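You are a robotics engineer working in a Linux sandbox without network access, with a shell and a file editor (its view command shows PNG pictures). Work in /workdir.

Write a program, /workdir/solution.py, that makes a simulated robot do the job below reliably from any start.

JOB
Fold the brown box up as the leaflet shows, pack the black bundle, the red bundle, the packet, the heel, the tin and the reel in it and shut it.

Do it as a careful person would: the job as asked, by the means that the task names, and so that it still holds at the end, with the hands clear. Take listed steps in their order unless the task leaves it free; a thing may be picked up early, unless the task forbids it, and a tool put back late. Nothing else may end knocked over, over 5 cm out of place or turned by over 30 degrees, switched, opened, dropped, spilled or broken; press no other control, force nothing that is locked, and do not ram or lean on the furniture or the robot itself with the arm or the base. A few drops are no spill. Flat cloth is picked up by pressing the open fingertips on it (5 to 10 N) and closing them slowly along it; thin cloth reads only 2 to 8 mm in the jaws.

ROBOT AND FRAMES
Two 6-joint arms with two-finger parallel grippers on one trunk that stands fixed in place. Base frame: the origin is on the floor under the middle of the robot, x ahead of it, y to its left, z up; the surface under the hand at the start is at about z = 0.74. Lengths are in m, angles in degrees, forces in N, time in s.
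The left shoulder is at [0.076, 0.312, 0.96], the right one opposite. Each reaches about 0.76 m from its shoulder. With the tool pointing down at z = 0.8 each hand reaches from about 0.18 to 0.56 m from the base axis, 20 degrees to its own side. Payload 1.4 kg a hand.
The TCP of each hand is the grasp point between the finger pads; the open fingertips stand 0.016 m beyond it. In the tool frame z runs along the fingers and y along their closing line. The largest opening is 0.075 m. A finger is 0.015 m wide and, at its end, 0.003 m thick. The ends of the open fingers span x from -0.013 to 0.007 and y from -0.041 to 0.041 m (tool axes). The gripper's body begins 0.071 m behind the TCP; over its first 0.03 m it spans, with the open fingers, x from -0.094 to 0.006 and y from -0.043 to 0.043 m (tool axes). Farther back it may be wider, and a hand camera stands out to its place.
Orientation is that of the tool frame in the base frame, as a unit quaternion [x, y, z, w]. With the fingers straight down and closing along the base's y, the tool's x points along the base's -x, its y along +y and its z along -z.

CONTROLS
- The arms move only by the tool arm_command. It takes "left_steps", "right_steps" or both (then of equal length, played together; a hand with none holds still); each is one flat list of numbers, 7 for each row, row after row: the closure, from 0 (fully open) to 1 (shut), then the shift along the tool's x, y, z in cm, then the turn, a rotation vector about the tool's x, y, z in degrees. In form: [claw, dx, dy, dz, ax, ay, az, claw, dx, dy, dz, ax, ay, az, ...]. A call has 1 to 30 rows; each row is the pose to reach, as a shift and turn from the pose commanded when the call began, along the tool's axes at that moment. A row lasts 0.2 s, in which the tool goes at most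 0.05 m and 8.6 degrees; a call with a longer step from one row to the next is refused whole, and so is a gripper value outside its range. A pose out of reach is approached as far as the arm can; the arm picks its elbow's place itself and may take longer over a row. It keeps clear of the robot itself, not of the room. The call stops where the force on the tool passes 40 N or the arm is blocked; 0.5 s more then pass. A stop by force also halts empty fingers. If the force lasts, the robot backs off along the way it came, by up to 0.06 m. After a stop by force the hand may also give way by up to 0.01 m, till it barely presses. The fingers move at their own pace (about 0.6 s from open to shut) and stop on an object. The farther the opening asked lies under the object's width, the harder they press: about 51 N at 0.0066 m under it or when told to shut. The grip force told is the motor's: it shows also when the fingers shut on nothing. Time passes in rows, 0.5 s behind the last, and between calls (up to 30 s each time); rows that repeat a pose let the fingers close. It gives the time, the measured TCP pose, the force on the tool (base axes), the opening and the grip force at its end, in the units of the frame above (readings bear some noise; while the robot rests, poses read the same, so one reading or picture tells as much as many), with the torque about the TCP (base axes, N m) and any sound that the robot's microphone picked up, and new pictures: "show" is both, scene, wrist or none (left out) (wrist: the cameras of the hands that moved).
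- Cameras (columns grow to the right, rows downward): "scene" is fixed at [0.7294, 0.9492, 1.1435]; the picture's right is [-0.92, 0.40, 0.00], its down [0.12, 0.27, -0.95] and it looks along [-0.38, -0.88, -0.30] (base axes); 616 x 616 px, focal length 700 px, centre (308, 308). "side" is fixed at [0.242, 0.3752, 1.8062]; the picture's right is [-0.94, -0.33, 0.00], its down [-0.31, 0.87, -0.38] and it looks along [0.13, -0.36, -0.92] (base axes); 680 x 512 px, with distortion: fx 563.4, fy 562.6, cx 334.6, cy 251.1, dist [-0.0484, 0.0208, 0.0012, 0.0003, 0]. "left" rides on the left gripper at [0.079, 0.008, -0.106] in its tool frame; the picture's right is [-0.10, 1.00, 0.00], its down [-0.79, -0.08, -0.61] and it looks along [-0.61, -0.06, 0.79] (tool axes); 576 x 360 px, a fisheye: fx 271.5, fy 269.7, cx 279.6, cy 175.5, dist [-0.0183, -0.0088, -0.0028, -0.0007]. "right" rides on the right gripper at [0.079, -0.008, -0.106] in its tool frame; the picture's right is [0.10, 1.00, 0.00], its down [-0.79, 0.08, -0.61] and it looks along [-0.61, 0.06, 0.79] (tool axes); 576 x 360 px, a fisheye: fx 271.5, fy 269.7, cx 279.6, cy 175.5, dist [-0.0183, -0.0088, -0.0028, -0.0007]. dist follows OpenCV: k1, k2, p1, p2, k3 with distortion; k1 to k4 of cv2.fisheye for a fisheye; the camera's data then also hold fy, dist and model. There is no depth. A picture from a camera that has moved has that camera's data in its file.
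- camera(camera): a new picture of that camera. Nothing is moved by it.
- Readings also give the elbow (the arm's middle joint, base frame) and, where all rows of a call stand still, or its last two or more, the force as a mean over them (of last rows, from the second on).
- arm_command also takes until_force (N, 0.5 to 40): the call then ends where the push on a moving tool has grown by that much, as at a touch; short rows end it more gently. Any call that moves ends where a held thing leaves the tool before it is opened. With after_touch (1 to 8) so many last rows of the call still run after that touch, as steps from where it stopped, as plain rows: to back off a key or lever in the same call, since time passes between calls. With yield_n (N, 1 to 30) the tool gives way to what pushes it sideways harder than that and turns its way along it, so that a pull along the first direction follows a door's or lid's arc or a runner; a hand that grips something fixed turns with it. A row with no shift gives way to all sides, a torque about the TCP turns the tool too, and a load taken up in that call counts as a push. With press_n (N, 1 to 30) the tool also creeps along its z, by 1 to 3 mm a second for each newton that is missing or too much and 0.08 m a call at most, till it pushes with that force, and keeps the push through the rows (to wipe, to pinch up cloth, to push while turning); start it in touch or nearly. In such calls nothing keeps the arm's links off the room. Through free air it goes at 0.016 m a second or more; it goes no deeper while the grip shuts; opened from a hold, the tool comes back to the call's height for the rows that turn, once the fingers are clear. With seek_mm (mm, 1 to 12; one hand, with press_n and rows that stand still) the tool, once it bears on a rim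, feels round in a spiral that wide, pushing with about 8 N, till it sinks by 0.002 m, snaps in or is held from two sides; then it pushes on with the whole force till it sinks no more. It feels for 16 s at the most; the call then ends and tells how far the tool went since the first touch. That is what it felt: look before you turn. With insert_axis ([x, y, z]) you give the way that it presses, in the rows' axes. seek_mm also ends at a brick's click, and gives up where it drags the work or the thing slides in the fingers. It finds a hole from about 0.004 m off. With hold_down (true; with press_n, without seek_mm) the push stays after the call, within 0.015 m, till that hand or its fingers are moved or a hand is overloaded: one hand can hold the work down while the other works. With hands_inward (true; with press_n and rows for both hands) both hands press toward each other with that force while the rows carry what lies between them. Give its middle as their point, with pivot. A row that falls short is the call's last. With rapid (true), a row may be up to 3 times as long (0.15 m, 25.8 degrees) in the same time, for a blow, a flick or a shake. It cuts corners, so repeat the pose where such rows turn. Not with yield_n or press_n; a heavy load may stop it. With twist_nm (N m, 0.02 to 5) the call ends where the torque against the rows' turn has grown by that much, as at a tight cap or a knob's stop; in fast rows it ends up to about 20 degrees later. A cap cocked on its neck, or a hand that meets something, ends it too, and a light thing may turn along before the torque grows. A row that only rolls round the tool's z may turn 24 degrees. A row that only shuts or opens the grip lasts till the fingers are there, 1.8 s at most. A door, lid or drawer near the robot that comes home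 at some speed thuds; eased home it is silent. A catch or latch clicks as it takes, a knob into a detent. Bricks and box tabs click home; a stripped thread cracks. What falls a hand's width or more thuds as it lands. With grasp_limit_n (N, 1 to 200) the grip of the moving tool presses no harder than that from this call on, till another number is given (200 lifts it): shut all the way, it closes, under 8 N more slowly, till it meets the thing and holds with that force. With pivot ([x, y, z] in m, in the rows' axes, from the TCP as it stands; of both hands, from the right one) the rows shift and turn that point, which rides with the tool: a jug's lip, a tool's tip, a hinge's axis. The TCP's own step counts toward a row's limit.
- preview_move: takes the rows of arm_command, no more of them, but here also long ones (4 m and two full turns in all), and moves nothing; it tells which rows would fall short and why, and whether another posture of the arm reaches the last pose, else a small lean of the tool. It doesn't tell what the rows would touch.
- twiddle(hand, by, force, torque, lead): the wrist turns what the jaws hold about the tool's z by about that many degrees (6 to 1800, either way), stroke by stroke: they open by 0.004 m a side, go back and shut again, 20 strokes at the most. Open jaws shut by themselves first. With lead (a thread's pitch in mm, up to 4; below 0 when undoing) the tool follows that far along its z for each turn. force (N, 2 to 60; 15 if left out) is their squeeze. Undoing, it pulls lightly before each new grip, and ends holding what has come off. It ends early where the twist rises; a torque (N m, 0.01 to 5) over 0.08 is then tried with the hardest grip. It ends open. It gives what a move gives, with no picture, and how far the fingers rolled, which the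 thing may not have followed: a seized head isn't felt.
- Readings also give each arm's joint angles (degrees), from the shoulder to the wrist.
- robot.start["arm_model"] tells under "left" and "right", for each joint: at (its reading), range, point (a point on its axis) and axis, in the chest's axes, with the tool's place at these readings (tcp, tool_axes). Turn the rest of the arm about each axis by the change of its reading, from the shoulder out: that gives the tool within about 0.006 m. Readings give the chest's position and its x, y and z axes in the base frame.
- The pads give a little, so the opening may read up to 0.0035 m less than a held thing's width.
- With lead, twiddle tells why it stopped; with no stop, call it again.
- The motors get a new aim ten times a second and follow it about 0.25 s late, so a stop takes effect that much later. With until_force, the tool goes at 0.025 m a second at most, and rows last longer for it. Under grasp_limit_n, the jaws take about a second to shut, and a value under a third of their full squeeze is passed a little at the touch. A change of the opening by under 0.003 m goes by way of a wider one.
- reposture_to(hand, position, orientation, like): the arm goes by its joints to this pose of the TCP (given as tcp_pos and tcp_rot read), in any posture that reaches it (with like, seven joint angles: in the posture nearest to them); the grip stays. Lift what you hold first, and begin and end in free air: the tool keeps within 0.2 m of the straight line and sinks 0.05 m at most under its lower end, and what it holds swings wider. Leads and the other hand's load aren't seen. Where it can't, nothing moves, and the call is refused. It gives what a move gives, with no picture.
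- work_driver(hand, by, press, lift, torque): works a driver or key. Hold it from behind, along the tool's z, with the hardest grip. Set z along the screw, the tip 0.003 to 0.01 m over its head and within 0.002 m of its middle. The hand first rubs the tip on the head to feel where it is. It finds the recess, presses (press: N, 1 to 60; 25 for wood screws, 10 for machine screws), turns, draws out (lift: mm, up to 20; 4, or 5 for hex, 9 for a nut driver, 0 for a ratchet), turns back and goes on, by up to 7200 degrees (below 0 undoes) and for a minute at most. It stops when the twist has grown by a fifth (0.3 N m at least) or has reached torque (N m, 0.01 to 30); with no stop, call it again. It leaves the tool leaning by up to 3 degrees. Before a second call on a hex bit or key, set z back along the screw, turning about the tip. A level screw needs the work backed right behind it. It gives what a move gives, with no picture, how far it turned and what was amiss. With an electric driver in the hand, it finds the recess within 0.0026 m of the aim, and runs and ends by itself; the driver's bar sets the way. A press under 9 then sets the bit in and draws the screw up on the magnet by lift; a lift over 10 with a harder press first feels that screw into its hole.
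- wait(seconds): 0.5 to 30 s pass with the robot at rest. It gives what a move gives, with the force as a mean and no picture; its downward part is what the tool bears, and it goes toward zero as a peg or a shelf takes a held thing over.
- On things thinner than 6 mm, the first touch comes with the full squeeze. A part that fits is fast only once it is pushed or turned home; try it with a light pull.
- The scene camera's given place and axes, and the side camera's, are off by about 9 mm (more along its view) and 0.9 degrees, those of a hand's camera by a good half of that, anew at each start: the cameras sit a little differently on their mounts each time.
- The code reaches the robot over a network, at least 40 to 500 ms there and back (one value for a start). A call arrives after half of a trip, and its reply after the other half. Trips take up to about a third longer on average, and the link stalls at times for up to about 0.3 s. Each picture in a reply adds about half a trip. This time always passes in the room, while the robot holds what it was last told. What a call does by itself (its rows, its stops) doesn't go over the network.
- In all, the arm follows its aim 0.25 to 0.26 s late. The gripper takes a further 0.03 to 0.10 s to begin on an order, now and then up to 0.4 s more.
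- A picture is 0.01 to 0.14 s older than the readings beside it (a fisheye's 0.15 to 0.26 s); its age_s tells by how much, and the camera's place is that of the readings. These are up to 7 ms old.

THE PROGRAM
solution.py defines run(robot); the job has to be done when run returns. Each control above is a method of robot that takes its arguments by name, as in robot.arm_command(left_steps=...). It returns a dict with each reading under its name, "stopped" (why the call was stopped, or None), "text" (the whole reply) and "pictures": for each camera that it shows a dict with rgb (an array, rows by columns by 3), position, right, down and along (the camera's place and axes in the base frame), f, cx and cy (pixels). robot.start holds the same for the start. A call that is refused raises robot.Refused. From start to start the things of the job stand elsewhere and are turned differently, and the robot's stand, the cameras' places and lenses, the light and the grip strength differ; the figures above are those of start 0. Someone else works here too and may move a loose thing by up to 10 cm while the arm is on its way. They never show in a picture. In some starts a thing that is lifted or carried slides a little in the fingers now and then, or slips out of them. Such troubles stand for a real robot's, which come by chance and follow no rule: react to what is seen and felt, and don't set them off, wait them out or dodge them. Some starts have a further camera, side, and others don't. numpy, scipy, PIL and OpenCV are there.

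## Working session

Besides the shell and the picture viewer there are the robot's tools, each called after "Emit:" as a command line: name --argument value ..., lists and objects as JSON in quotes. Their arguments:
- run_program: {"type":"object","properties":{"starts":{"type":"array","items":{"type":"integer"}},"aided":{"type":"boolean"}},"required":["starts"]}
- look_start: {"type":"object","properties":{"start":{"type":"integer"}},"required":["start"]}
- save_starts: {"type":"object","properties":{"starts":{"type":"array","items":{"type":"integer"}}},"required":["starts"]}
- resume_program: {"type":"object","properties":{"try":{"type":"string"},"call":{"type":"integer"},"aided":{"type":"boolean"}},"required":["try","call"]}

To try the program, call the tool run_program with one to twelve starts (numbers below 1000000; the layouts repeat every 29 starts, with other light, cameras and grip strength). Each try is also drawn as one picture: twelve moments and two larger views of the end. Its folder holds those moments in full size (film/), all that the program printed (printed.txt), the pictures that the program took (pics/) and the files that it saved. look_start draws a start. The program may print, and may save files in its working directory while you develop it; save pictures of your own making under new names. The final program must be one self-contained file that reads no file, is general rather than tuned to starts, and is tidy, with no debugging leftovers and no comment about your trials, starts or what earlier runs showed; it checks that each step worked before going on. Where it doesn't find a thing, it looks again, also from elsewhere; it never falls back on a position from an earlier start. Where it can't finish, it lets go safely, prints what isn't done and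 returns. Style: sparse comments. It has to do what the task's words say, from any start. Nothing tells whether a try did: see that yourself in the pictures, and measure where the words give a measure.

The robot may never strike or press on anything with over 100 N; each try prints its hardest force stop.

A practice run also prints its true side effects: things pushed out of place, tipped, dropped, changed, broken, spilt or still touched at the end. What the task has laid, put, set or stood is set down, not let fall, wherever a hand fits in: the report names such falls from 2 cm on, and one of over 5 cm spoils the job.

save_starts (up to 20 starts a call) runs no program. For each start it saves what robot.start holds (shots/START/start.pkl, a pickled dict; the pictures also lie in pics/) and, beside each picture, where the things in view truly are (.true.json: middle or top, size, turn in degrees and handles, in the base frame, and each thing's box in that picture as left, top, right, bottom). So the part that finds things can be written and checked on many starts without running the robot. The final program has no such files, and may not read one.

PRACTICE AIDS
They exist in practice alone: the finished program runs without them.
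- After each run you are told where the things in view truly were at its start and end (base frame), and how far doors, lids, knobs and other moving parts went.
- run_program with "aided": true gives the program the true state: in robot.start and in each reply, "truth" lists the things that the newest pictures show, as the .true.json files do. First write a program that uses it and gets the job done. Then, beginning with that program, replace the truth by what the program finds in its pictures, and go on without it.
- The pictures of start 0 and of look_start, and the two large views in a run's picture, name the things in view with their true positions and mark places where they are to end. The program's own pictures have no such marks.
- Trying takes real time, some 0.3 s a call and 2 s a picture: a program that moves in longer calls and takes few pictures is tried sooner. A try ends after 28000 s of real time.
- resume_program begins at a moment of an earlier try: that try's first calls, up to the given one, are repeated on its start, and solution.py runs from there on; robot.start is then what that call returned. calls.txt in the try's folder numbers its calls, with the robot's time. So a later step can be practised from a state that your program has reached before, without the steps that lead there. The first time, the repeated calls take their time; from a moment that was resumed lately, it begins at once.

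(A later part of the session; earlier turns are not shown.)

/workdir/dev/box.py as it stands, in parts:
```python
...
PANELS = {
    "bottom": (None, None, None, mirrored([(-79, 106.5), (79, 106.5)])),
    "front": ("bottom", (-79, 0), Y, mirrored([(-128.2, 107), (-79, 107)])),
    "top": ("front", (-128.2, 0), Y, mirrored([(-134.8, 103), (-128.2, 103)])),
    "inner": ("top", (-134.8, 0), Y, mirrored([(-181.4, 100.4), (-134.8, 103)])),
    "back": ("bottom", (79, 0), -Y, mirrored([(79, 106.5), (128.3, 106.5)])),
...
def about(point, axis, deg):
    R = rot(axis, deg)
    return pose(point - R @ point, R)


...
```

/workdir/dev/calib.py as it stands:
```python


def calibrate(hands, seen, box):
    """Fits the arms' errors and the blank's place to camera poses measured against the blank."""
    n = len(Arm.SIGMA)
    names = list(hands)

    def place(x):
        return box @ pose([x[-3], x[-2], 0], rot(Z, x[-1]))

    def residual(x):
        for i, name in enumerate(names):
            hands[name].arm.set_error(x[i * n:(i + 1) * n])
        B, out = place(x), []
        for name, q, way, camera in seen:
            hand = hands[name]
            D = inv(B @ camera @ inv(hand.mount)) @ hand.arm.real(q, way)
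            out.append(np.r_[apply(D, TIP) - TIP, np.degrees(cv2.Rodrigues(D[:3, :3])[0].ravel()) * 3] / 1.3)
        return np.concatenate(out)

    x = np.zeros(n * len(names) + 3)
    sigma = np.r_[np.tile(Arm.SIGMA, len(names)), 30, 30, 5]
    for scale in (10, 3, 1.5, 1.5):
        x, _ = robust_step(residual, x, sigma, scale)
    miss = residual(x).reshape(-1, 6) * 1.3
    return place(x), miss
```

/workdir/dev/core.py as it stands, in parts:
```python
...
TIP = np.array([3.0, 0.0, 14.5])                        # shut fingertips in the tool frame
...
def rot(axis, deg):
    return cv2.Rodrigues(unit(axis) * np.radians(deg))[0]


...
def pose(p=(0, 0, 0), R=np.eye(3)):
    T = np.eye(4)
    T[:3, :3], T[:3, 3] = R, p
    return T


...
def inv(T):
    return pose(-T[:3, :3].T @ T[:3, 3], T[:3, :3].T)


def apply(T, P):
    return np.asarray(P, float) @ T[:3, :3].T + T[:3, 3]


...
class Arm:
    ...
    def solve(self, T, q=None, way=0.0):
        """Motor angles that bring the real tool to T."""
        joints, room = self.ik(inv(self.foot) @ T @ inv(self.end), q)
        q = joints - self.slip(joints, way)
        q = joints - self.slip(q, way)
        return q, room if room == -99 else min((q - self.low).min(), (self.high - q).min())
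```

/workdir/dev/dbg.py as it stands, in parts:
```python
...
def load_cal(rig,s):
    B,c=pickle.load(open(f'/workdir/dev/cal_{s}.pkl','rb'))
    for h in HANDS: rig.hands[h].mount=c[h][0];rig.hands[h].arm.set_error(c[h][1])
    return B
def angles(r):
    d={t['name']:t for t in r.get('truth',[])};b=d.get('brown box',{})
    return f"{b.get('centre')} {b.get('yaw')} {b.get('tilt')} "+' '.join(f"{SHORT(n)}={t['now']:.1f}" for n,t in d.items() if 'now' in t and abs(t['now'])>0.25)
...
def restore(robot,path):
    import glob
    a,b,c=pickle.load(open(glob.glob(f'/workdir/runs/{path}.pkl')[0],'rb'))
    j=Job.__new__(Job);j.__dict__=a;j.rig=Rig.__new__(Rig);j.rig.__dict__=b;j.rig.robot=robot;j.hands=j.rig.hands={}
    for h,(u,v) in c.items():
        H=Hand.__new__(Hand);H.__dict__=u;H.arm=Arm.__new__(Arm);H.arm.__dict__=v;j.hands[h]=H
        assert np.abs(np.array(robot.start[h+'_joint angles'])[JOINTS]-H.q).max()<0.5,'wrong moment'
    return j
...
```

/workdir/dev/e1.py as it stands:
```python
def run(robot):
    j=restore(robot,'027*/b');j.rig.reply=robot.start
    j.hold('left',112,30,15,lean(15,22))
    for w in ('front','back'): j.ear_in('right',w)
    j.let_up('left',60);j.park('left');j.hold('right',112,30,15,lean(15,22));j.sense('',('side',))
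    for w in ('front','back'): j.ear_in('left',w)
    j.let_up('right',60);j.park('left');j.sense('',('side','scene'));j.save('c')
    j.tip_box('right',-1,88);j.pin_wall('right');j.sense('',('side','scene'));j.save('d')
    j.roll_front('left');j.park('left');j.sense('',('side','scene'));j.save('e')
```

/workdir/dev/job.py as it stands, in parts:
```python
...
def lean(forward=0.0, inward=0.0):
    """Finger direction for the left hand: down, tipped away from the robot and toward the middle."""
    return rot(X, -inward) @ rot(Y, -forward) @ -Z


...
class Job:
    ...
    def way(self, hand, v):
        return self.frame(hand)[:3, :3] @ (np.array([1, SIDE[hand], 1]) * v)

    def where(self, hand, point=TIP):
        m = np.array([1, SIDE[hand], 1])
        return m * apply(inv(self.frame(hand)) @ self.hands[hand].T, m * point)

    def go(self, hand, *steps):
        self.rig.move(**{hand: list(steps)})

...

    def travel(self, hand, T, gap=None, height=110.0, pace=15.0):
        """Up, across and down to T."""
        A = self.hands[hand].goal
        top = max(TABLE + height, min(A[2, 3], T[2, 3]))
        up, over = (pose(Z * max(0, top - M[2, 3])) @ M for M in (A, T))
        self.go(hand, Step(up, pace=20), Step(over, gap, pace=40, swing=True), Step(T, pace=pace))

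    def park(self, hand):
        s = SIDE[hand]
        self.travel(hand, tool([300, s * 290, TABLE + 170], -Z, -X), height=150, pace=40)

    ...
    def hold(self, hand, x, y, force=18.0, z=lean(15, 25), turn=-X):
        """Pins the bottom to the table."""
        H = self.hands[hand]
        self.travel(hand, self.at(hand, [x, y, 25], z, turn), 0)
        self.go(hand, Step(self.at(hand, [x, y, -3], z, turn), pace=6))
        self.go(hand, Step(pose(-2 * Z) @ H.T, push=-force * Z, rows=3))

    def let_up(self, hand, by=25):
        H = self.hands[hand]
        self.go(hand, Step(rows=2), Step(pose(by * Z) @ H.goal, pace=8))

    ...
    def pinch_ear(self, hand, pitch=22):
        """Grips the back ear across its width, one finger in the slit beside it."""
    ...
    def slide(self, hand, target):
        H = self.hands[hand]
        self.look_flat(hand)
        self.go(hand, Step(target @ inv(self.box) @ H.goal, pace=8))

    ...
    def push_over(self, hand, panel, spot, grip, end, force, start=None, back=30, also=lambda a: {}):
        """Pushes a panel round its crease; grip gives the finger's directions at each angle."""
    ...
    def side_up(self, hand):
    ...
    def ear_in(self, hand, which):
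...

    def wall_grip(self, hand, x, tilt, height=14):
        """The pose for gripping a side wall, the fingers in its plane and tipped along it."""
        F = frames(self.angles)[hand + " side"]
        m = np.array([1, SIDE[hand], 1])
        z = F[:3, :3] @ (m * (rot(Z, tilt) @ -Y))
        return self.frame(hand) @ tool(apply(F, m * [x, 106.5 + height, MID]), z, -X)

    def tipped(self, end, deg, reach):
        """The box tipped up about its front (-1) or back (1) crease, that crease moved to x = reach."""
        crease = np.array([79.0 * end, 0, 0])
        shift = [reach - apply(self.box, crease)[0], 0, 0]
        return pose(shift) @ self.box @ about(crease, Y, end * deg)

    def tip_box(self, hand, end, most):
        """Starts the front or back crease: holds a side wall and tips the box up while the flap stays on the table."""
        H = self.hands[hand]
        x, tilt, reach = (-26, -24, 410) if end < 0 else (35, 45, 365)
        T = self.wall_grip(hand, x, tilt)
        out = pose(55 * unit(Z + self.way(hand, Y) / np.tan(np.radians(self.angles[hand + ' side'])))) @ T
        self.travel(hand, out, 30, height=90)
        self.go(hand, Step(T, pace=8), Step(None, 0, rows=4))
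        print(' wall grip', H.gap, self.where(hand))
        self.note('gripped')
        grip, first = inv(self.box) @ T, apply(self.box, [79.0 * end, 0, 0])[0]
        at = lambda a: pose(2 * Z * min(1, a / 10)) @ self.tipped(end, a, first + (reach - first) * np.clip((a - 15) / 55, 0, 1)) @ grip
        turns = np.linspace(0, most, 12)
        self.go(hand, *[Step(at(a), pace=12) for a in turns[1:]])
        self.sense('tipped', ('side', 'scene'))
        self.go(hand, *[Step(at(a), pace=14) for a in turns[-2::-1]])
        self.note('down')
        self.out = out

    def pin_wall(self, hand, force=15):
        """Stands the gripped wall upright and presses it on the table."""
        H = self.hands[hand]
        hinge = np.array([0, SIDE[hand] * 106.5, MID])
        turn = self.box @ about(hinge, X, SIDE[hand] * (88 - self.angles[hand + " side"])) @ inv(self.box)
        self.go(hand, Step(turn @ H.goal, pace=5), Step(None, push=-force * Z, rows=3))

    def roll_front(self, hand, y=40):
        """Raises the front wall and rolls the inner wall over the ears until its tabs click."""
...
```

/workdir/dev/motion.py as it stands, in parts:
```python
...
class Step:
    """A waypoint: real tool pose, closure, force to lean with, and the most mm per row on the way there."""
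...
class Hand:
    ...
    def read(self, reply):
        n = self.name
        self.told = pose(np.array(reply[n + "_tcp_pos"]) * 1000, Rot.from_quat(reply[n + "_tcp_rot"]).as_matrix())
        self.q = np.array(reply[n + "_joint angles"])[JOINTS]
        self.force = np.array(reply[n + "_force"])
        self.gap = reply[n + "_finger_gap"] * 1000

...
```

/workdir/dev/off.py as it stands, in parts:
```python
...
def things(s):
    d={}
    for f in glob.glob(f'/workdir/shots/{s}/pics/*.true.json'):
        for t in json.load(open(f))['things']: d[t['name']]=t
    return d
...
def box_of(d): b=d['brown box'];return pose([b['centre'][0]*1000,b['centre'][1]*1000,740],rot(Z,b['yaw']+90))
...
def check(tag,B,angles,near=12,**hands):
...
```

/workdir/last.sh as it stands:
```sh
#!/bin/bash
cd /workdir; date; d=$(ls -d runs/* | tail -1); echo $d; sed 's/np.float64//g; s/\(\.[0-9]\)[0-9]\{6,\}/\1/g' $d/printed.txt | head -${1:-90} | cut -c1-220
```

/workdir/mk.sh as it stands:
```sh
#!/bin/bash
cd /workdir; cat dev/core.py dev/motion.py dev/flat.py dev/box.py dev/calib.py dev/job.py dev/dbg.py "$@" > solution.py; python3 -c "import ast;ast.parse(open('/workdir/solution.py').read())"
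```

```bash
cd /workdir && ls runs/027_start10 runs/028_start10; paste <(head -64 runs/027_start10/calls.txt) <(head -64 runs/028_start10/calls.txt) | awk 'NR<22 || NR>56'
```

```text
runs/027_start10:
a.pkl
b.pkl
c.pkl
calls.txt
d.pkl
film
film.png
pics
printed.txt
solution.py

runs/028_start10:
calls.txt
film
film.png
pics
printed.txt
solution.py
1 2.3 s arm_command	1 2.3 s arm_command
2 4.6 s arm_command	2 4.6 s arm_command
3 4.7 s camera	3 4.7 s camera
4 8.0 s arm_command	4 8.0 s arm_command
5 8.0 s camera	5 8.0 s camera
6 9.6 s arm_command	6 9.6 s arm_command
7 9.7 s camera	7 9.7 s camera
8 11.3 s arm_command	8 11.2 s arm_command
9 12.6 s arm_command	9 12.4 s arm_command
10 13.5 s arm_command	10 13.8 s arm_command
11 14.3 s arm_command	11 15.0 s arm_command
12 15.6 s arm_command	12 16.8 s arm_command
13 16.3 s arm_command	13 18.0 s arm_command
14 17.8 s arm_command	14 19.5 s arm_command
15 17.8 s camera	15 19.5 s camera
16 19.9 s arm_command	16 21.6 s arm_command
17 23.3 s arm_command	17 25.0 s arm_command
18 24.9 s arm_command	18 26.6 s arm_command
19 26.1 s arm_command	19 27.9 s arm_command
20 30.5 s arm_command	20 32.1 s arm_command
21 32.9 s arm_command	21 34.6 s arm_command
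57 101.1 s arm_command	57 102.1 s arm_command
58 104.1 s arm_command	58 105.2 s arm_command
59 106.5 s arm_command	59 107.7 s arm_command
60 109.8 s arm_command	60 110.7 s arm_command
61 112.0 s arm_command	61 112.9 s arm_command
62 112.0 s camera	62 112.9 s camera
63 115.5 s arm_command	
64 117.1 s arm_command	
```

```bash
cd /workdir
sed -i "s/\.max()<0.5,'wrong moment'/.max()<1.2,'wrong moment';H.read(robot.start)/" dev/dbg.py; ./mk.sh dev/e1.py
```

```text
(no output)
```

Emit:
resume_program --try "runs/027_start10" --call 61 --aided true

```text
start 10: the program crashed; ended at 113 s after 0 calls; force stops 1, the hardest at 40 N; side effects: none; picture: runs/029_start10/film.png
truly, at the start (base frame, m): brown box middle [0.392, 0.04, 0.741], turned -90.0 degrees; black bundle middle [0.257, 0.29, 0.75], turned 21.0 degrees; brown box inside top [0.393, 0.04, 0.743], turned -90.0 degrees; red bundle middle [0.434, -0.251, 0.75], turned -116.0 degrees; packet middle [0.478, 0.25, 0.751], turned 163.0 degrees; heel middle [0.68, -0.226, 0.751], turned 73.0 degrees; tin middle [0.585, -0.205, 0.75], turned -2.0 degrees; reel middle [0.565, 0.24, 0.755], turned 147.0 degrees; yellow duster middle [0.373, -0.577, 0.74]; pink sock middle [0.64, -0.682, 0.743]; brown box left front ear middle [0.287, 0.172, 0.741], turned to -0.0 degrees (shut 90.0, open 0.0); brown box left side middle [0.392, 0.171, 0.741], turned to 0.0 degrees (shut 90.0, open 0.0)
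truly, at the end (base frame, m): brown box middle [0.378, 0.01, 0.741], turned -85.0 degrees; black bundle middle [0.257, 0.29, 0.75], turned 21.0 degrees; brown box inside top [0.38, 0.01, 0.743], turned -85.0 degrees; red bundle middle [0.434, -0.251, 0.75], turned -116.0 degrees; packet middle [0.478, 0.25, 0.751], turned 163.0 degrees; heel middle [0.68, -0.226, 0.751], turned 73.0 degrees; tin middle [0.585, -0.205, 0.75], turned -2.0 degrees; reel middle [0.565, 0.24, 0.755], turned 147.0 degrees; brown box left side middle [0.367, 0.14, 0.746], turned to 10.2 degrees (shut 90.0, open 0.0); brown box front wall middle [0.274, 0.002, 0.742], turned to 0.0 degrees (shut 90.0, open 0.0); brown box left front ear middle [0.263, 0.132, 0.746], turned to 0.0 degrees (shut 90.0, open 0.0); brown box wall top middle [0.247, -0.001, 0.742], turned to -0.0 degrees (shut 90.0, open 0.0); brown box back wall middle [0.481, 0.018, 0.741], turned to 0.0 degrees (shut 90.0, open 0.0); brown box left back ear middle [0.47, 0.148, 0.746], turned to 1.0 degrees (shut 90.0, open 0.0); brown box inner wall middle [0.219, -0.003, 0.742], turned to -0.0 degrees (shut 90.0, open 0.0); brown box right side middle [0.388, -0.121, 0.742], turned to 0.0 degrees (shut 90.0, open 0.0)
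truly, parts that move: brown box left front ear turns from 90 (shut) to 0 (open) degrees: -0 at the start, -0 to -0 on the way, 0 at the end; brown box left side turns from 90 (shut) to 0 (open) degrees: 0 at the start, 0 to 45 on the way, 10.2 at the end; brown box right front ear turns from 90 (shut) to 0 (open) degrees: -0 at the start, -0 to -0 on the way, -0 at the end; brown box right side turns from 90 (shut) to 0 (open) degrees: 0 at the start, 0 to 0 on the way, 0 at the end; brown box right back ear turns from 90 (shut) to 0 (open) degrees: 0 at the start, 0 to 0.1 on the way, 0 at the end; brown box front wall turns from 90 (shut) to 0 (open) degrees: -0 at the start, -0 to -0 on the way, 0 at the end; brown box wall top turns from 90 (shut) to 0 (open) degrees: -0 at the start, -0 to -0 on the way, -0 at the end; brown box inner wall turns from 90 (shut) to 0 (open) degrees: -0 at the start, -0 to -0 on the way, -0 at the end
Traceback (most recent call last):
  File "solution.py", line 857, in run
    j=restore(robot,'027*/b');j.rig.reply=robot.start
  File "solution.py", line 853, in restore
    assert np.abs(np.array(robot.start[h+'_joint angles'])[JOINTS]-H.q).max()<1.2,'wrong moment';H.read(robot.start)
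           ^^^^^^^^^^^^^^^^^^^^^^^^^^^^^^^^^^^^^^^^^^^^^^^^^^^^^^^^^^^^^^^^^^^^^^
AssertionError: wrong moment
```

```bash
/workdir/last.sh 70
```

```text
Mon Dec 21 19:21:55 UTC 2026
runs/029_start10
Traceback (most recent call last):
  File "solution.py", line 857, in run
    j=restore(robot,'027*/b');j.rig.reply=robot.start
  File "solution.py", line 853, in restore
    assert np.abs(np.array(robot.start[h+'_joint angles'])[JOINTS]-H.q).max()<1.2,'wrong moment';H.read(robot.start)
           ^^^^^^^^^^^^^^^^^^^^^^^^^^^^^^^^^^^^^^^^^^^^^^^^^^^^^^^^^^^^^^^^^^^^^^
AssertionError: wrong moment
```

```bash
cd /workdir
cat > dev/e1.py <<'E'
def run(robot):
    j=Job(robot);j.box=load_cal(j.rig,10)
    j.park('right');j.park('left')
    j.sense('start',('side',))
    j.pinch_ear('left');j.slide('left',pose([368,0,740]));j.sense('slid')
    g=j.side_up('left');j.push_over('left','left side',(10,145),g,135,5,back=70);j.sense('rest')
    j.let_up('left',50);j.let_up('right');j.park('left');j.sense('',('side',));j.save('a')
    j.pinch_ear('right');j.sense()
    g=j.side_up('right');j.push_over('right','right side',(10,145),g,140,6,back=70);j.sense('rest')
    j.let_up('right',50);j.park('right');j.let_up('left');j.sense('',('side',));j.save('b')
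    j.hold('left',112,30,15,lean(15,22))
    for w in ('front','back'): j.ear_in('right',w)
    j.let_up('left',60);j.park('left');j.hold('right',112,30,15,lean(15,22));j.sense('',('side',))
    for w in ('front','back'): j.ear_in('left',w)
    j.let_up('right',60);j.park('left');j.sense('',('side','scene'));j.save('c')
    j.tip_box('right',-1,88);j.pin_wall('right');j.sense('',('side','scene'));j.save('d')
    j.roll_front('left');j.park('left');j.sense('',('side','scene'));j.save('e')
E
./mk.sh dev/e1.py
```

```text
(no output)
```

Emit:
run_program --starts '[10]' --aided true

```text
start 10: the program crashed; ended at 165 s after 76 calls; force stops 0; side effects: none; picture: runs/030_start10/film.png
truly, at the start (base frame, m): brown box middle [0.392, 0.04, 0.741], turned -90.0 degrees; black bundle middle [0.257, 0.29, 0.75], turned 21.0 degrees; brown box inside top [0.393, 0.04, 0.743], turned -90.0 degrees; red bundle middle [0.434, -0.251, 0.75], turned -116.0 degrees; packet middle [0.478, 0.25, 0.751], turned 163.0 degrees; heel middle [0.68, -0.226, 0.751], turned 73.0 degrees; tin middle [0.585, -0.205, 0.75], turned -2.0 degrees; reel middle [0.565, 0.24, 0.755], turned 147.0 degrees; yellow duster middle [0.373, -0.577, 0.74]; pink sock middle [0.64, -0.682, 0.743]; brown box left front ear middle [0.287, 0.172, 0.741], turned to -0.0 degrees (shut 90.0, open 0.0); brown box left side middle [0.392, 0.171, 0.741], turned to 0.0 degrees (shut 90.0, open 0.0)
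truly, at the end (base frame, m): brown box middle [0.373, 0.001, 0.742], turned -89.0 degrees; black bundle middle [0.257, 0.29, 0.75], turned 21.0 degrees; brown box inside top [0.375, 0.001, 0.743], turned -89.0 degrees; red bundle middle [0.434, -0.251, 0.75], turned -116.0 degrees; packet middle [0.478, 0.25, 0.751], turned 163.0 degrees; heel middle [0.68, -0.226, 0.751], turned 73.0 degrees; tin middle [0.585, -0.205, 0.75], turned -2.0 degrees; reel middle [0.565, 0.24, 0.755], turned 147.0 degrees; brown box right back ear middle [0.45, -0.091, 0.776], turned to 91.4 degrees (shut 90.0, open 0.0); brown box right side middle [0.376, -0.117, 0.764], turned to 63.2 degrees (shut 90.0, open 0.0); brown box back wall middle [0.477, 0.003, 0.742], turned to -0.0 degrees (shut 90.0, open 0.0); brown box right lid wing middle [0.581, -0.116, 0.742], turned to 0.1 degrees (shut 90.0, open 0.0); brown box lid middle [0.576, 0.005, 0.741], turned to 0.0 degrees (shut 90.0, open 0.0); brown box right front ear middle [0.295, -0.092, 0.776], turned to 82.0 degrees (shut 90.0, open 0.0); brown box left back ear middle [0.475, 0.116, 0.765], turned to -1.1 degrees (shut 90.0, open 0.0); brown box left side middle [0.371, 0.114, 0.765], turned to 75.6 degrees (shut 90.0, open 0.0)
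truly, parts that move: brown box left front ear turns from 90 (shut) to 0 (open) degrees: -0 at the start, -2.2 to -0 on the way, -1.2 at the end; brown box left side turns from 90 (shut) to 0 (open) degrees: 0 at the start, 0 to 135.5 on the way, 75.6 at the end; brown box right front ear turns from 90 (shut) to 0 (open) degrees: -0 at the start, -1 to 153 on the way, 82 at the end; brown box right side turns from 90 (shut) to 0 (open) degrees: 0 at the start, 0 to 134.7 on the way, 63.2 at the end; brown box right back ear turns from 90 (shut) to 0 (open) degrees: 0 at the start, -4.1 to 172 on the way, 91.4 at the end; brown box front wall turns from 90 (shut) to 0 (open) degrees: -0 at the start, -0 to 0.1 on the way, 0 at the end; brown box wall top turns from 90 (shut) to 0 (open) degrees: -0 at the start, -0 to -0 on the way, -0 at the end; brown box inner wall turns from 90 (shut) to 0 (open) degrees: -0 at the start, -0 to -0 on the way, -0 at the end
  [0.373, 0.001, 0.741] -89.0 0 Lside=76.0
== saved a at call 33
 pinch 42.1 [ 96.6 131.7   1.5] [-1.1 -0.2  5.4]
#44  [0.373, 0.004, 0.742] -89.0 0 Lfear=-1.2
#48 turned [0.374, 0.002, 0.741] -89.0 0 Rbear=-4.1 Lside=75.7 Rside=43.2 Lfear=-1.2
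#50 released [0.374, 0.001, 0.741] -89.0 0 Rbear=1.4 Rside=18.1 Lside=75.7 Lfear=-1.2
 press (np.float64(-1.4060855506820147), 6) [11.6 74.7 30.7] [-1.6 -2.2  4.2]
#54 pressed [0.373, 0.001, 0.741] -89.0 0 Rside=134.7 Lside=75.7 Rbear=-1.0 Rfear=-1.0 Lfear=-1.2
#55 rest [0.373, 0.001, 0.741] -89.0 0 Rside=71.6 Lside=75.7 Rbear=-1.0 Rfear=-1.0 Lfear=-1.2
#59  [0.373, 0.001, 0.741] -89.0 0 Lside=75.7 Lfear=-1.2 Rside=71.6 Lbear=-1.2
== saved b at call 59
 press (np.float64(-1.864340841245409), 1.3) [-38.1  91.9  30.8] [-0.6 -1.6  0. ]
#66 pressed [0.373, 0.001, 0.741] -89.0 0 Rfear=152.9 Rside=61.9 Lbear=-1.1
#67 right front ear [0.373, 0.001, 0.741] -89.0 0 Rfear=82.0 Lbear=-1.1 Rside=62.0
 press (np.float64(-6.161145414328815), 1.3) [34.7 98.9 30. ] [ 0.4 -0.2 -0.3]
#72 pressed [0.373, 0.001, 0.741] -89.0 0 Rbear=166.8 Rside=63.2 Lbear=-1.1 Rfear=82.0 Lside=75.6
#73 right back ear [0.373, 0.001, 0.741] -89.0 0 Rbear=91.4 Lbear=-1.1 Rside=63.2 Lside=75.6
Traceback (most recent call last):
  File "solution.py", line 868, in run
    j.let_up('left',60);j.park('left');j.hold('right',112,30,15,lean(15,22));j.sense('',('side',))
                                       ~~~~~~^^^^^^^^^^^^^^^^^^^^^^^^^^^^^^^
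  File "solution.py", line 616, in hold
    self.travel(hand, self.at(hand, [x, y, 25], z, turn), 0)
    ~~~~~~~~~~~^^^^^^^^^^^^^^^^^^^^^^^^^^^^^^^^^^^^^^^^^^^^^
  File "solution.py", line 596, in travel
    self.go(hand, Step(up, pace=20), Step(over, gap, pace=40, swing=True), Step(T, pace=pace))
    ~~~~~~~^^^^^^^^^^^^^^^^^^^^^^^^^^^^^^^^^^^^^^^^^^^^^^^^^^^^^^^^^^^^^^^^^^^^^^^^^^^^^^^^^^^
  File "solution.py", line 582, in go
    self.rig.move(**{hand: list(steps)})
    ~~~~~~~~~~~~~^^^^^^^^^^^^^^^^^^^^^^^
  File "solution.py", line 366, in move
    tracks[n] += self.hands[n].rows(plan[i])
                 ~~~~~~~~~~~~~~~~~~^^^^^^^^^
  File "solution.py", line 324, in rows
    raise Failed(f"the {self.name} arm cannot reach {B[:3, 3].round()}")
<run_path>.Failed: the right arm cannot reach [481. -76. 850.]
```

```bash
/workdir/last.sh 45
```

```text
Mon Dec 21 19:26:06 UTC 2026
runs/030_start10
#3 start [0.392, 0.04, 0.741] -90.0 0 
 pinch 42.4 [ 96.4 129.6   2.2] [ 0.9 -0.6  5.2]
#16 slid [0.374, 0.002, 0.741] -89.0 0 Lbear=0.5 Lside=0.6
#20 turned [0.373, 0.002, 0.741] -89.0 0 Lbear=-1.6 Lside=44.9
#22 released [0.373, 0.002, 0.741] -89.0 0 Lbear=1.2 Lside=18.7
 press ((1.3), (7.1)) [13.9 84.6 30.4] [3.9 4.2 1.9]
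#28 pressed [0.373, 0.001, 0.741] -89.0 0 Lside=135.5 Lbear=-2.2 Lfear=-2.2
#29 rest [0.373, 0.001, 0.741] -89.0 0 Lside=76.0 Lbear=-1.2 Lfear=-1.2
#33  [0.373, 0.001, 0.741] -89.0 0 Lside=76.0
== saved a at call 33
 pinch 42.1 [ 96.6 131.7   1.5] [-1.1 -0.2  5.4]
#44  [0.373, 0.004, 0.742] -89.0 0 Lfear=-1.2
#48 turned [0.374, 0.002, 0.741] -89.0 0 Rbear=-4.1 Lside=75.7 Rside=43.2 Lfear=-1.2
#50 released [0.374, 0.001, 0.741] -89.0 0 Rbear=1.4 Rside=18.1 Lside=75.7 Lfear=-1.2
 press ((-1.4), 6) [11.6 74.7 30.7] [-1.6 -2.2  4.2]
#54 pressed [0.373, 0.001, 0.741] -89.0 0 Rside=134.7 Lside=75.7 Rbear=-1.0 Rfear=-1.0 Lfear=-1.2
#55 rest [0.373, 0.001, 0.741] -89.0 0 Rside=71.6 Lside=75.7 Rbear=-1.0 Rfear=-1.0 Lfear=-1.2
#59  [0.373, 0.001, 0.741] -89.0 0 Lside=75.7 Lfear=-1.2 Rside=71.6 Lbear=-1.2
== saved b at call 59
 press ((-1.8), 1.3) [-38.1  91.9  30.8] [-0.6 -1.6  0. ]
#66 pressed [0.373, 0.001, 0.741] -89.0 0 Rfear=152.9 Rside=61.9 Lbear=-1.1
#67 right front ear [0.373, 0.001, 0.741] -89.0 0 Rfear=82.0 Lbear=-1.1 Rside=62.0
 press ((-6.1), 1.3) [34.7 98.9 30. ] [ 0.4 -0.2 -0.3]
#72 pressed [0.373, 0.001, 0.741] -89.0 0 Rbear=166.8 Rside=63.2 Lbear=-1.1 Rfear=82.0 Lside=75.6
#73 right back ear [0.373, 0.001, 0.741] -89.0 0 Rbear=91.4 Lbear=-1.1 Rside=63.2 Lside=75.6
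Traceback (most recent call last):
  File "solution.py", line 868, in run
    j.let_up('left',60);j.park('left');j.hold('right',112,30,15,lean(15,22));j.sense('',('side',))
                                       ~~~~~~^^^^^^^^^^^^^^^^^^^^^^^^^^^^^^^
  File "solution.py", line 616, in hold
    self.travel(hand, self.at(hand, [x, y, 25], z, turn), 0)
    ~~~~~~~~~~~^^^^^^^^^^^^^^^^^^^^^^^^^^^^^^^^^^^^^^^^^^^^^
  File "solution.py", line 596, in travel
    self.go(hand, Step(up, pace=20), Step(over, gap, pace=40, swing=True), Step(T, pace=pace))
    ~~~~~~~^^^^^^^^^^^^^^^^^^^^^^^^^^^^^^^^^^^^^^^^^^^^^^^^^^^^^^^^^^^^^^^^^^^^^^^^^^^^^^^^^^^
  File "solution.py", line 582, in go
    self.rig.move(**{hand: list(steps)})
    ~~~~~~~~~~~~~^^^^^^^^^^^^^^^^^^^^^^^
  File "solution.py", line 366, in move
    tracks[n] += self.hands[n].rows(plan[i])
                 ~~~~~~~~~~~~~~~~~~^^^^^^^^^
```

```bash
cd /workdir && python3 - <<'E'
s=open('/workdir/dev/job.py').read()
s=s.replace('''        up, over = (pose(Z * max(0, top - M[2, 3])) @ M for M in (A, T))''','''        up, over = (self.eased(hand, pose(Z * max(0, top - M[2, 3])) @ M) for M in (A, T))''')
s=s.replace('''Step(pose(by * Z) @ H.goal, pace=8))''','''Step(self.eased(hand, pose(by * Z) @ H.goal), pace=10))''')
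s=s.replace('''    def travel(''','''    def eased(self, hand, T):
        """T with the fingers tipped away from the arm's foot as far as its reach demands."""
        arm, tip = self.hands[hand].arm, apply(T, TIP)
        for deg in range(0, 61, 4):
            M = about(tip, np.cross(tip - arm.points[0], Z), deg) @ T
            q, room = arm.solve(M)
            if room > -99 and q[2] > 32 and q[3] < arm.high[3] - 4:
                return M
        return T

    def travel(''')
open('/workdir/dev/job.py','w').write(s)
E
cat > dev/e1.py <<'E'
def run(robot):
    j=restore(robot,'030*/b');j.rig.reply=robot.start;j.sense('',('side',))
    j.hold('left',112,30,15,lean(15,22))
    for w in ('front','back'): j.ear_in('right',w)
    j.let_up('left',60);j.park('left');j.hold('right',112,30,15,lean(15,22));j.sense('',('side',))
    for w in ('front','back'): j.ear_in('left',w)
    j.let_up('right',60);j.park('left');j.sense('',('side','scene'));j.save('c')
    j.tip_box('right',-1,88);j.pin_wall('right');j.sense('',('side','scene'));j.save('d')
    j.roll_front('left');j.park('left');j.sense('',('side','scene'));j.save('e')
E
./mk.sh dev/e1.py
```

```text
(no output)
```

Emit:
resume_program --try "runs/030_start10" --call 59 --aided true

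```text
start 10: the program crashed; ended at 228 s after 43 calls; force stops 0; side effects: fb box right side is still touched; picture: runs/031_start10/film.png
truly, at the start (base frame, m): brown box middle [0.392, 0.04, 0.741], turned -90.0 degrees; black bundle middle [0.257, 0.29, 0.75], turned 21.0 degrees; brown box inside top [0.393, 0.04, 0.743], turned -90.0 degrees; red bundle middle [0.434, -0.251, 0.75], turned -116.0 degrees; packet middle [0.478, 0.25, 0.751], turned 163.0 degrees; heel middle [0.68, -0.226, 0.751], turned 73.0 degrees; tin middle [0.585, -0.205, 0.75], turned -2.0 degrees; reel middle [0.565, 0.24, 0.755], turned 147.0 degrees; yellow duster middle [0.373, -0.577, 0.74]; pink sock middle [0.64, -0.682, 0.743]; brown box left front ear middle [0.287, 0.172, 0.741], turned to -0.0 degrees (shut 90.0, open 0.0); brown box left side middle [0.392, 0.171, 0.741], turned to 0.0 degrees (shut 90.0, open 0.0)
truly, at the end (base frame, m): brown box middle [0.371, -0.007, 0.807], turned -66.0 degrees; black bundle middle [0.257, 0.29, 0.75], turned 21.0 degrees; brown box inside top [0.37, -0.007, 0.809], turned -66.0 degrees; red bundle middle [0.434, -0.251, 0.75], turned -116.0 degrees; packet middle [0.478, 0.25, 0.751], turned 163.0 degrees; heel middle [0.68, -0.226, 0.751], turned 73.0 degrees; tin middle [0.584, -0.208, 0.75], turned 0.0 degrees; reel middle [0.565, 0.24, 0.755], turned 147.0 degrees; brown box right side middle [0.396, -0.115, 0.821], turned to 83.8 degrees (shut 90.0, open 0.0); brown box right back ear middle [0.424, -0.073, 0.889], turned to 81.3 degrees (shut 90.0, open 0.0); brown box right front ear middle [0.342, -0.107, 0.757], turned to 83.5 degrees (shut 90.0, open 0.0); brown box front wall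 middle [0.308, -0.034, 0.741], turned to 56.1 degrees (shut 90.0, open 0.0); brown box back wall middle [0.424, 0.017, 0.893], turned to -1.7 degrees (shut 90.0, open 0.0); brown box wall top middle [0.282, -0.046, 0.741], turned to 0.1 degrees (shut 90.0, open 0.0); brown box inner wall middle [0.257, -0.057, 0.742], turned to -0.0 degrees (shut 90.0, open 0.0); brown box left lid wing middle [0.43, 0.152, 0.975], turned to 0.1 degrees (shut 90.0, open 0.0)
truly, parts that move: brown box left front ear turns from 90 (shut) to 0 (open) degrees: -0 at the start, -3.5 to 148.8 on the way, 79.3 at the end; brown box left side turns from 90 (shut) to 0 (open) degrees: 0 at the start, 0 to 136.2 on the way, 72.6 at the end; brown box right front ear turns from 90 (shut) to 0 (open) degrees: -0 at the start, -2.6 to 155.2 on the way, 83.5 at the end; brown box right side turns from 90 (shut) to 0 (open) degrees: 0 at the start, 0 to 135.7 on the way, 83.8 at the end; brown box right back ear turns from 90 (shut) to 0 (open) degrees: 0 at the start, -3.8 to 172 on the way, 81.3 at the end; brown box front wall turns from 90 (shut) to 0 (open) degrees: -0 at the start, -0 to 56.1 on the way, 56.1 at the end; brown box wall top turns from 90 (shut) to 0 (open) degrees: -0 at the start, -0.1 to 0.1 on the way, 0.1 at the end; brown box inner wall turns from 90 (shut) to 0 (open) degrees: -0 at the start, -0 to -0 on the way, -0 at the end
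 Lfear=-1.0 Lbear=-1.0 Rside=72.2
 press (np.float64(-2.7622857066807205), 1.3) [-38.4  93.1  31.4] [-0.8 -1.3  0. ]
#67 pressed [0.376, -0.006, 0.741] -89.0 0 Rfear=155.1 Rside=61.8 Lbear=-1.0
#68 right front ear [0.376, -0.006, 0.741] -89.0 0 Rfear=83.7 Lbear=-1.0 Rside=61.8
 press (np.float64(-5.389830157004688), 1.3) [ 36.9 100.5  32. ] [-0.3 -0.2 -0.5]
#73 pressed [0.376, -0.006, 0.741] -89.0 0 Rbear=165.7 Rside=62.0 Lbear=-1.0 Rfear=83.7 Lside=75.9
#74 right back ear [0.376, -0.006, 0.741] -89.0 0 Rbear=91.1 Lbear=-1.0 Rside=62.0 Lside=75.9
#81  [0.376, -0.006, 0.741] -89.0 0 Rbear=91.1 Rside=62.0 Lbear=-1.0 Lside=75.9 Rfear=83.6
 press (np.float64(0.1458723808134933), 1.3) [-41.9  87.5  23.8] [ 0.3 -2.3 -0.5]
#85 pressed [0.376, -0.006, 0.741] -89.0 0 Lfear=148.8 Lside=70.8 Rbear=91.1
#86 left front ear [0.376, -0.006, 0.741] -89.0 0 Lfear=79.4 Rbear=91.1 Lside=70.8
 press (np.float64(-8.13263286191648), 1.3) [32.7 92.4 20.7] [-0.5  0.6 -1.5]
#91 pressed [0.375, -0.006, 0.741] -89.0 0 Lbear=156.0 Lside=72.6 Rbear=91.0 Lfear=79.3 Rside=62.0
#92 left back ear [0.375, -0.006, 0.741] -89.0 0 Lbear=85.1 Rbear=91.0 Lside=72.6 Rside=62.0
#97  [0.375, -0.006, 0.741] -89.0 0 Rbear=91.0 Rside=62.0 Lbear=85.1 Rfear=83.5 Lside=72.6
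== saved c at call 97
 wall grip 1.9 [-23.1 112.1  20.7]
#99 gripped [0.353, 0.0, 0.741] -92.0 0 Rside=60.6 Rbear=81.3 Rfear=83.0 fwall=0.5
#102 tipped [0.371, -0.006, 0.807] -66.0 56 Rside=83.8 Rbear=81.3 Rfear=83.5 fwall=55.9 bwall=-1.7
Traceback (most recent call last):
  File "solution.py", line 873, in run
    j.tip_box('right',-1,88);j.pin_wall('right');j.sense('',('side','scene'));j.save('d')
    ~~~~~~~~~^^^^^^^^^^^^^^^
  File "solution.py", line 752, in tip_box
    self.go(hand, *[Step(at(a), pace=14) for a in turns[-2::-1]])
    ~~~~~~~^^^^^^^^^^^^^^^^^^^^^^^^^^^^^^^^^^^^^^^^^^^^^^^^^^^^^^
  File "solution.py", line 582, in go
    self.rig.move(**{hand: list(steps)})
    ~~~~~~~~~~~~~^^^^^^^^^^^^^^^^^^^^^^^
  File "solution.py", line 366, in move
    tracks[n] += self.hands[n].rows(plan[i])
                 ~~~~~~~~~~~~~~~~~~^^^^^^^^^
  File "solution.py", line 324, in rows
    raise Failed(f"the {self.name} arm cannot reach {B[:3, 3].round()}")
<run_path>.Failed: the right arm cannot reach [ 401. -122.  764.]
```

```bash
/workdir/last.sh 30
```

```text
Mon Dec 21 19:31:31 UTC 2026
runs/031_start10
#60  [0.376, -0.006, 0.741] -89.0 0 Lside=76.0 Lfear=-1.0 Lbear=-1.0 Rside=72.2
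 press ((-2.7), 1.3) [-38.4  93.1  31.4] [-0.8 -1.3  0. ]
#67 pressed [0.376, -0.006, 0.741] -89.0 0 Rfear=155.1 Rside=61.8 Lbear=-1.0
#68 right front ear [0.376, -0.006, 0.741] -89.0 0 Rfear=83.7 Lbear=-1.0 Rside=61.8
 press ((-5.3), 1.3) [ 36.9 100.5  32. ] [-0.3 -0.2 -0.5]
#73 pressed [0.376, -0.006, 0.741] -89.0 0 Rbear=165.7 Rside=62.0 Lbear=-1.0 Rfear=83.7 Lside=75.9
#74 right back ear [0.376, -0.006, 0.741] -89.0 0 Rbear=91.1 Lbear=-1.0 Rside=62.0 Lside=75.9
#81  [0.376, -0.006, 0.741] -89.0 0 Rbear=91.1 Rside=62.0 Lbear=-1.0 Lside=75.9 Rfear=83.6
 press ((0.1), 1.3) [-41.9  87.5  23.8] [ 0.3 -2.3 -0.5]
#85 pressed [0.376, -0.006, 0.741] -89.0 0 Lfear=148.8 Lside=70.8 Rbear=91.1
#86 left front ear [0.376, -0.006, 0.741] -89.0 0 Lfear=79.4 Rbear=91.1 Lside=70.8
 press ((-8.1), 1.3) [32.7 92.4 20.7] [-0.5  0.6 -1.5]
#91 pressed [0.375, -0.006, 0.741] -89.0 0 Lbear=156.0 Lside=72.6 Rbear=91.0 Lfear=79.3 Rside=62.0
#92 left back ear [0.375, -0.006, 0.741] -89.0 0 Lbear=85.1 Rbear=91.0 Lside=72.6 Rside=62.0
#97  [0.375, -0.006, 0.741] -89.0 0 Rbear=91.0 Rside=62.0 Lbear=85.1 Rfear=83.5 Lside=72.6
== saved c at call 97
 wall grip 1.9 [-23.1 112.1  20.7]
#99 gripped [0.353, 0.0, 0.741] -92.0 0 Rside=60.6 Rbear=81.3 Rfear=83.0 fwall=0.5
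#102 tipped [0.371, -0.006, 0.807] -66.0 56 Rside=83.8 Rbear=81.3 Rfear=83.5 fwall=55.9 bwall=-1.7
Traceback (most recent call last):
  File "solution.py", line 873, in run
    j.tip_box('right',-1,88);j.pin_wall('right');j.sense('',('side','scene'));j.save('d')
    ~~~~~~~~~^^^^^^^^^^^^^^^
  File "solution.py", line 752, in tip_box
    self.go(hand, *[Step(at(a), pace=14) for a in turns[-2::-1]])
    ~~~~~~~^^^^^^^^^^^^^^^^^^^^^^^^^^^^^^^^^^^^^^^^^^^^^^^^^^^^^^
```

View /workdir/runs/031_start10/film.png

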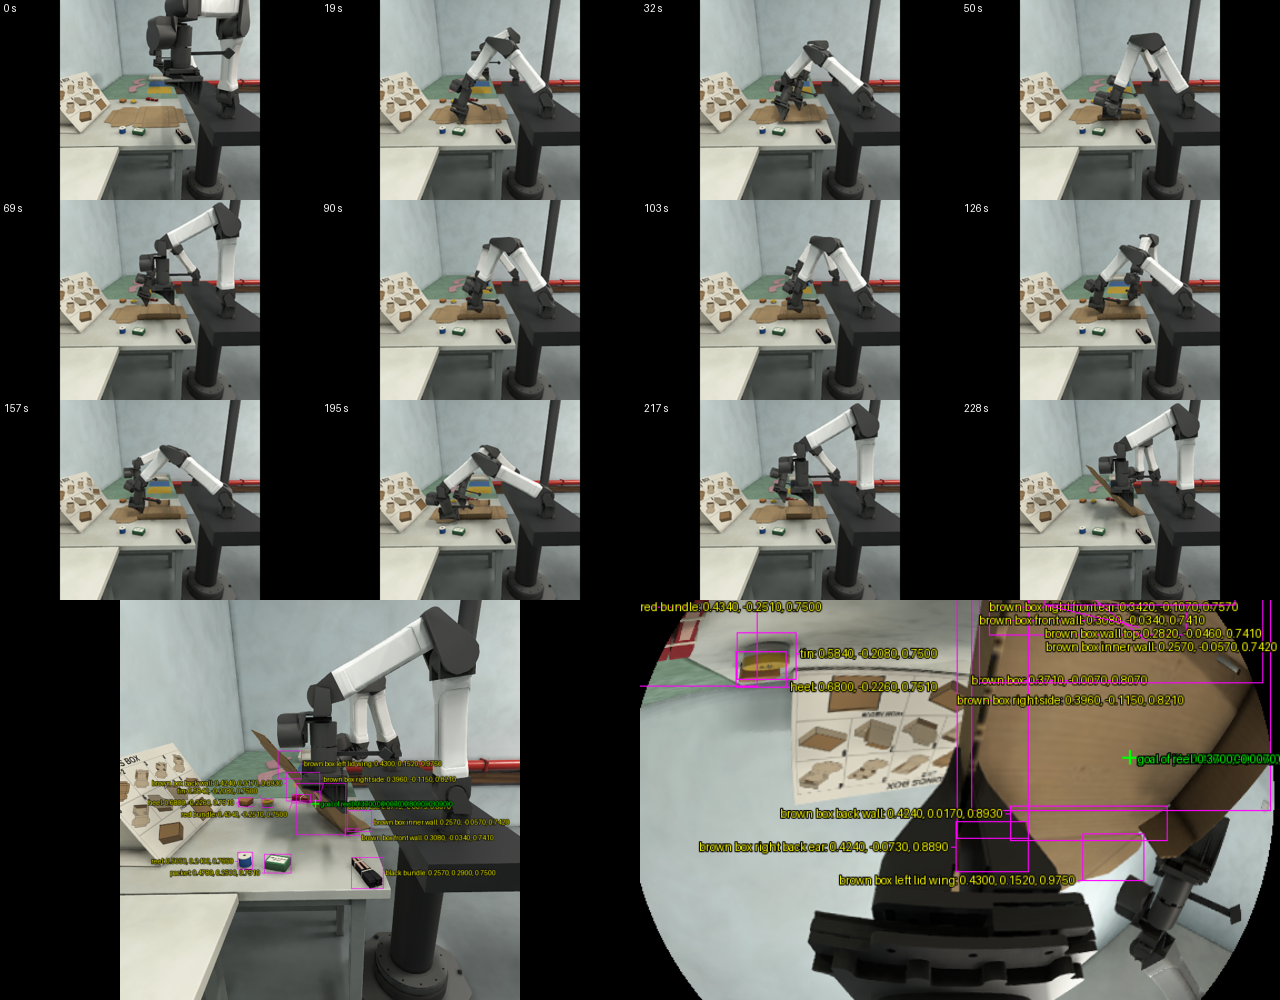

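```bash
cd /workdir
python3 - <<'E'
s=open('/workdir/dev/job.py').read()
a=s.index("    def wall_grip");b=s.index("    def tipped")
s=s[:a]+'''    def wall_grip(self, hand, x, tilt, height=15):
        """The pose for gripping a side wall, the fingers nearly upright and tipped along it."""
        return self.at(hand, [x, 106.5 + height * 0.1, height], rot(X, -6) @ lean(tilt))

'''+s[b:]
a=s.index("        x, tilt, reach =");b=s.index("        self.go(hand, *[Step(at(a), pace=12)")
s=s[:a]+'''        x, tilt, reach = (-26, -19, 400) if end < 0 else (35, 45, 365)
        T = self.wall_grip(hand, x, tilt)
        wide = pose(self.way(hand, 7 * Y)) @ T
        self.travel(hand, pose(50 * Z) @ wide, 56, height=90)
        self.go(hand, Step(wide, pace=8), Step(T, 0, rows=5), Step(rows=2))
        print(' wall grip', H.gap, self.where(hand))
        self.note('gripped')
        grip, first = inv(self.box) @ T, apply(self.box, [79.0 * end, 0, 0])[0]
        at = lambda a: pose(6 * Z * min(1, a / 10)) @ self.tipped(end, a, first + (reach - first) * np.clip((a - 12) / 22, 0, 1)) @ grip
        turns = np.linspace(0, most, 12)
'''+s[b:]
s=s.replace("        self.out = out\n","").replace("(88 - self.angles[hand + \" side\"])","4")
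open('/workdir/dev/job.py','w').write(s)
s=open('/workdir/dev/motion.py').read()
s=s.replace('cannot reach {B[:3, 3].round()}")','cannot reach {B[:3, 3].round()} {q.round()} {room}")')
open('/workdir/dev/motion.py','w').write(s)
E
sed -i "s/j.tip_box('right',-1,88)/j.tip_box('right',-1,84)/" dev/e1.py; ./mk.sh dev/e1.py
cat > /tmp/t.py <<'E'
exec(open('/workdir/dev/off.py').read())
j=Job.__new__(Job);j.seen={};j.angles={n:0. for n in PANELS};j.hands=HH
for bx in (350,390):
  j.box=B=pose([bx,0,740]);j.angles.update({n:84 for n in PANELS if 'side' in n or 'ear' in n})
  for end,g,t0,xc,name in ((-1,-26,-19,400,'front'),):
    T=j.wall_grip('right',g,t0)
    for p in (0,20,34,60,75,84):
        x0=bx+79*end;Bp=pose(6*Z*min(1,p/10))@j.tipped(end,p,x0+(xc-x0)*np.clip((p-12)/22,0,1))
        check(f'{bx} {name} {p}',Bp,{**j.angles,name:p},near=20,right=(Bp@inv(B)@T,3))
print(sorted(round(box_of(things(s))[0,3]) for s in range(29)))
E
python3 /tmp/t.py
```

```text
350 front 0 | R room 33 tip-Rside -0 finger-Rside -0 finger-Rbear 7 body-Rside 18 body-Rbear 18
350 front 20 | R room 49 tip-Rside -0 finger-Rside -0 finger-Rbear 7 body-Rside 18 body-Rbear 18
350 front 34 | R room 58 tip-Rside -0 finger-Rside -0 finger-Rbear 7 body-Rside 18 body-Rbear 18
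350 front 60 | R room 43 tip-Rside -0 finger-Rside -0 finger-Rbear 7 body-Rside 18 body-Rbear 18
350 front 75 | R room 27 tip-Rside -0 finger-Rside -0 finger-Rbear 7 body-Rside 18 body-Rbear 18
350 front 84 | R room 20 tip-Rside -0 finger-Rside -0 finger-Rbear 7 body-Rside 18 body-Rbear 18 cam-table 15
390 front 0 | R room 25 tip-Rside -0 finger-Rside -0 finger-Rbear 7 body-Rside 18 body-Rbear 18
390 front 20 | R room 46 tip-Rside -0 finger-Rside -0 finger-Rbear 7 body-Rside 18 body-Rbear 18
390 front 34 | R room 58 tip-Rside -0 finger-Rside -0 finger-Rbear 7 body-Rside 18 body-Rbear 18
390 front 60 | R room 43 tip-Rside -0 finger-Rside -0 finger-Rbear 7 body-Rside 18 body-Rbear 18
390 front 75 | R room 27 tip-Rside -0 finger-Rside -0 finger-Rbear 7 body-Rside 18 body-Rbear 18
390 front 84 | R room 20 tip-Rside -0 finger-Rside -0 finger-Rbear 7 body-Rside 18 body-Rbear 18 cam-table 15
[304, 316, 348, 355, 367, 372, 373, 375, 377, 378, 388, 391, 391, 392, 394, 401, 406, 409, 410, 411, 411, 415, 421, 429, 429, 436, 443, 444, 445]
```

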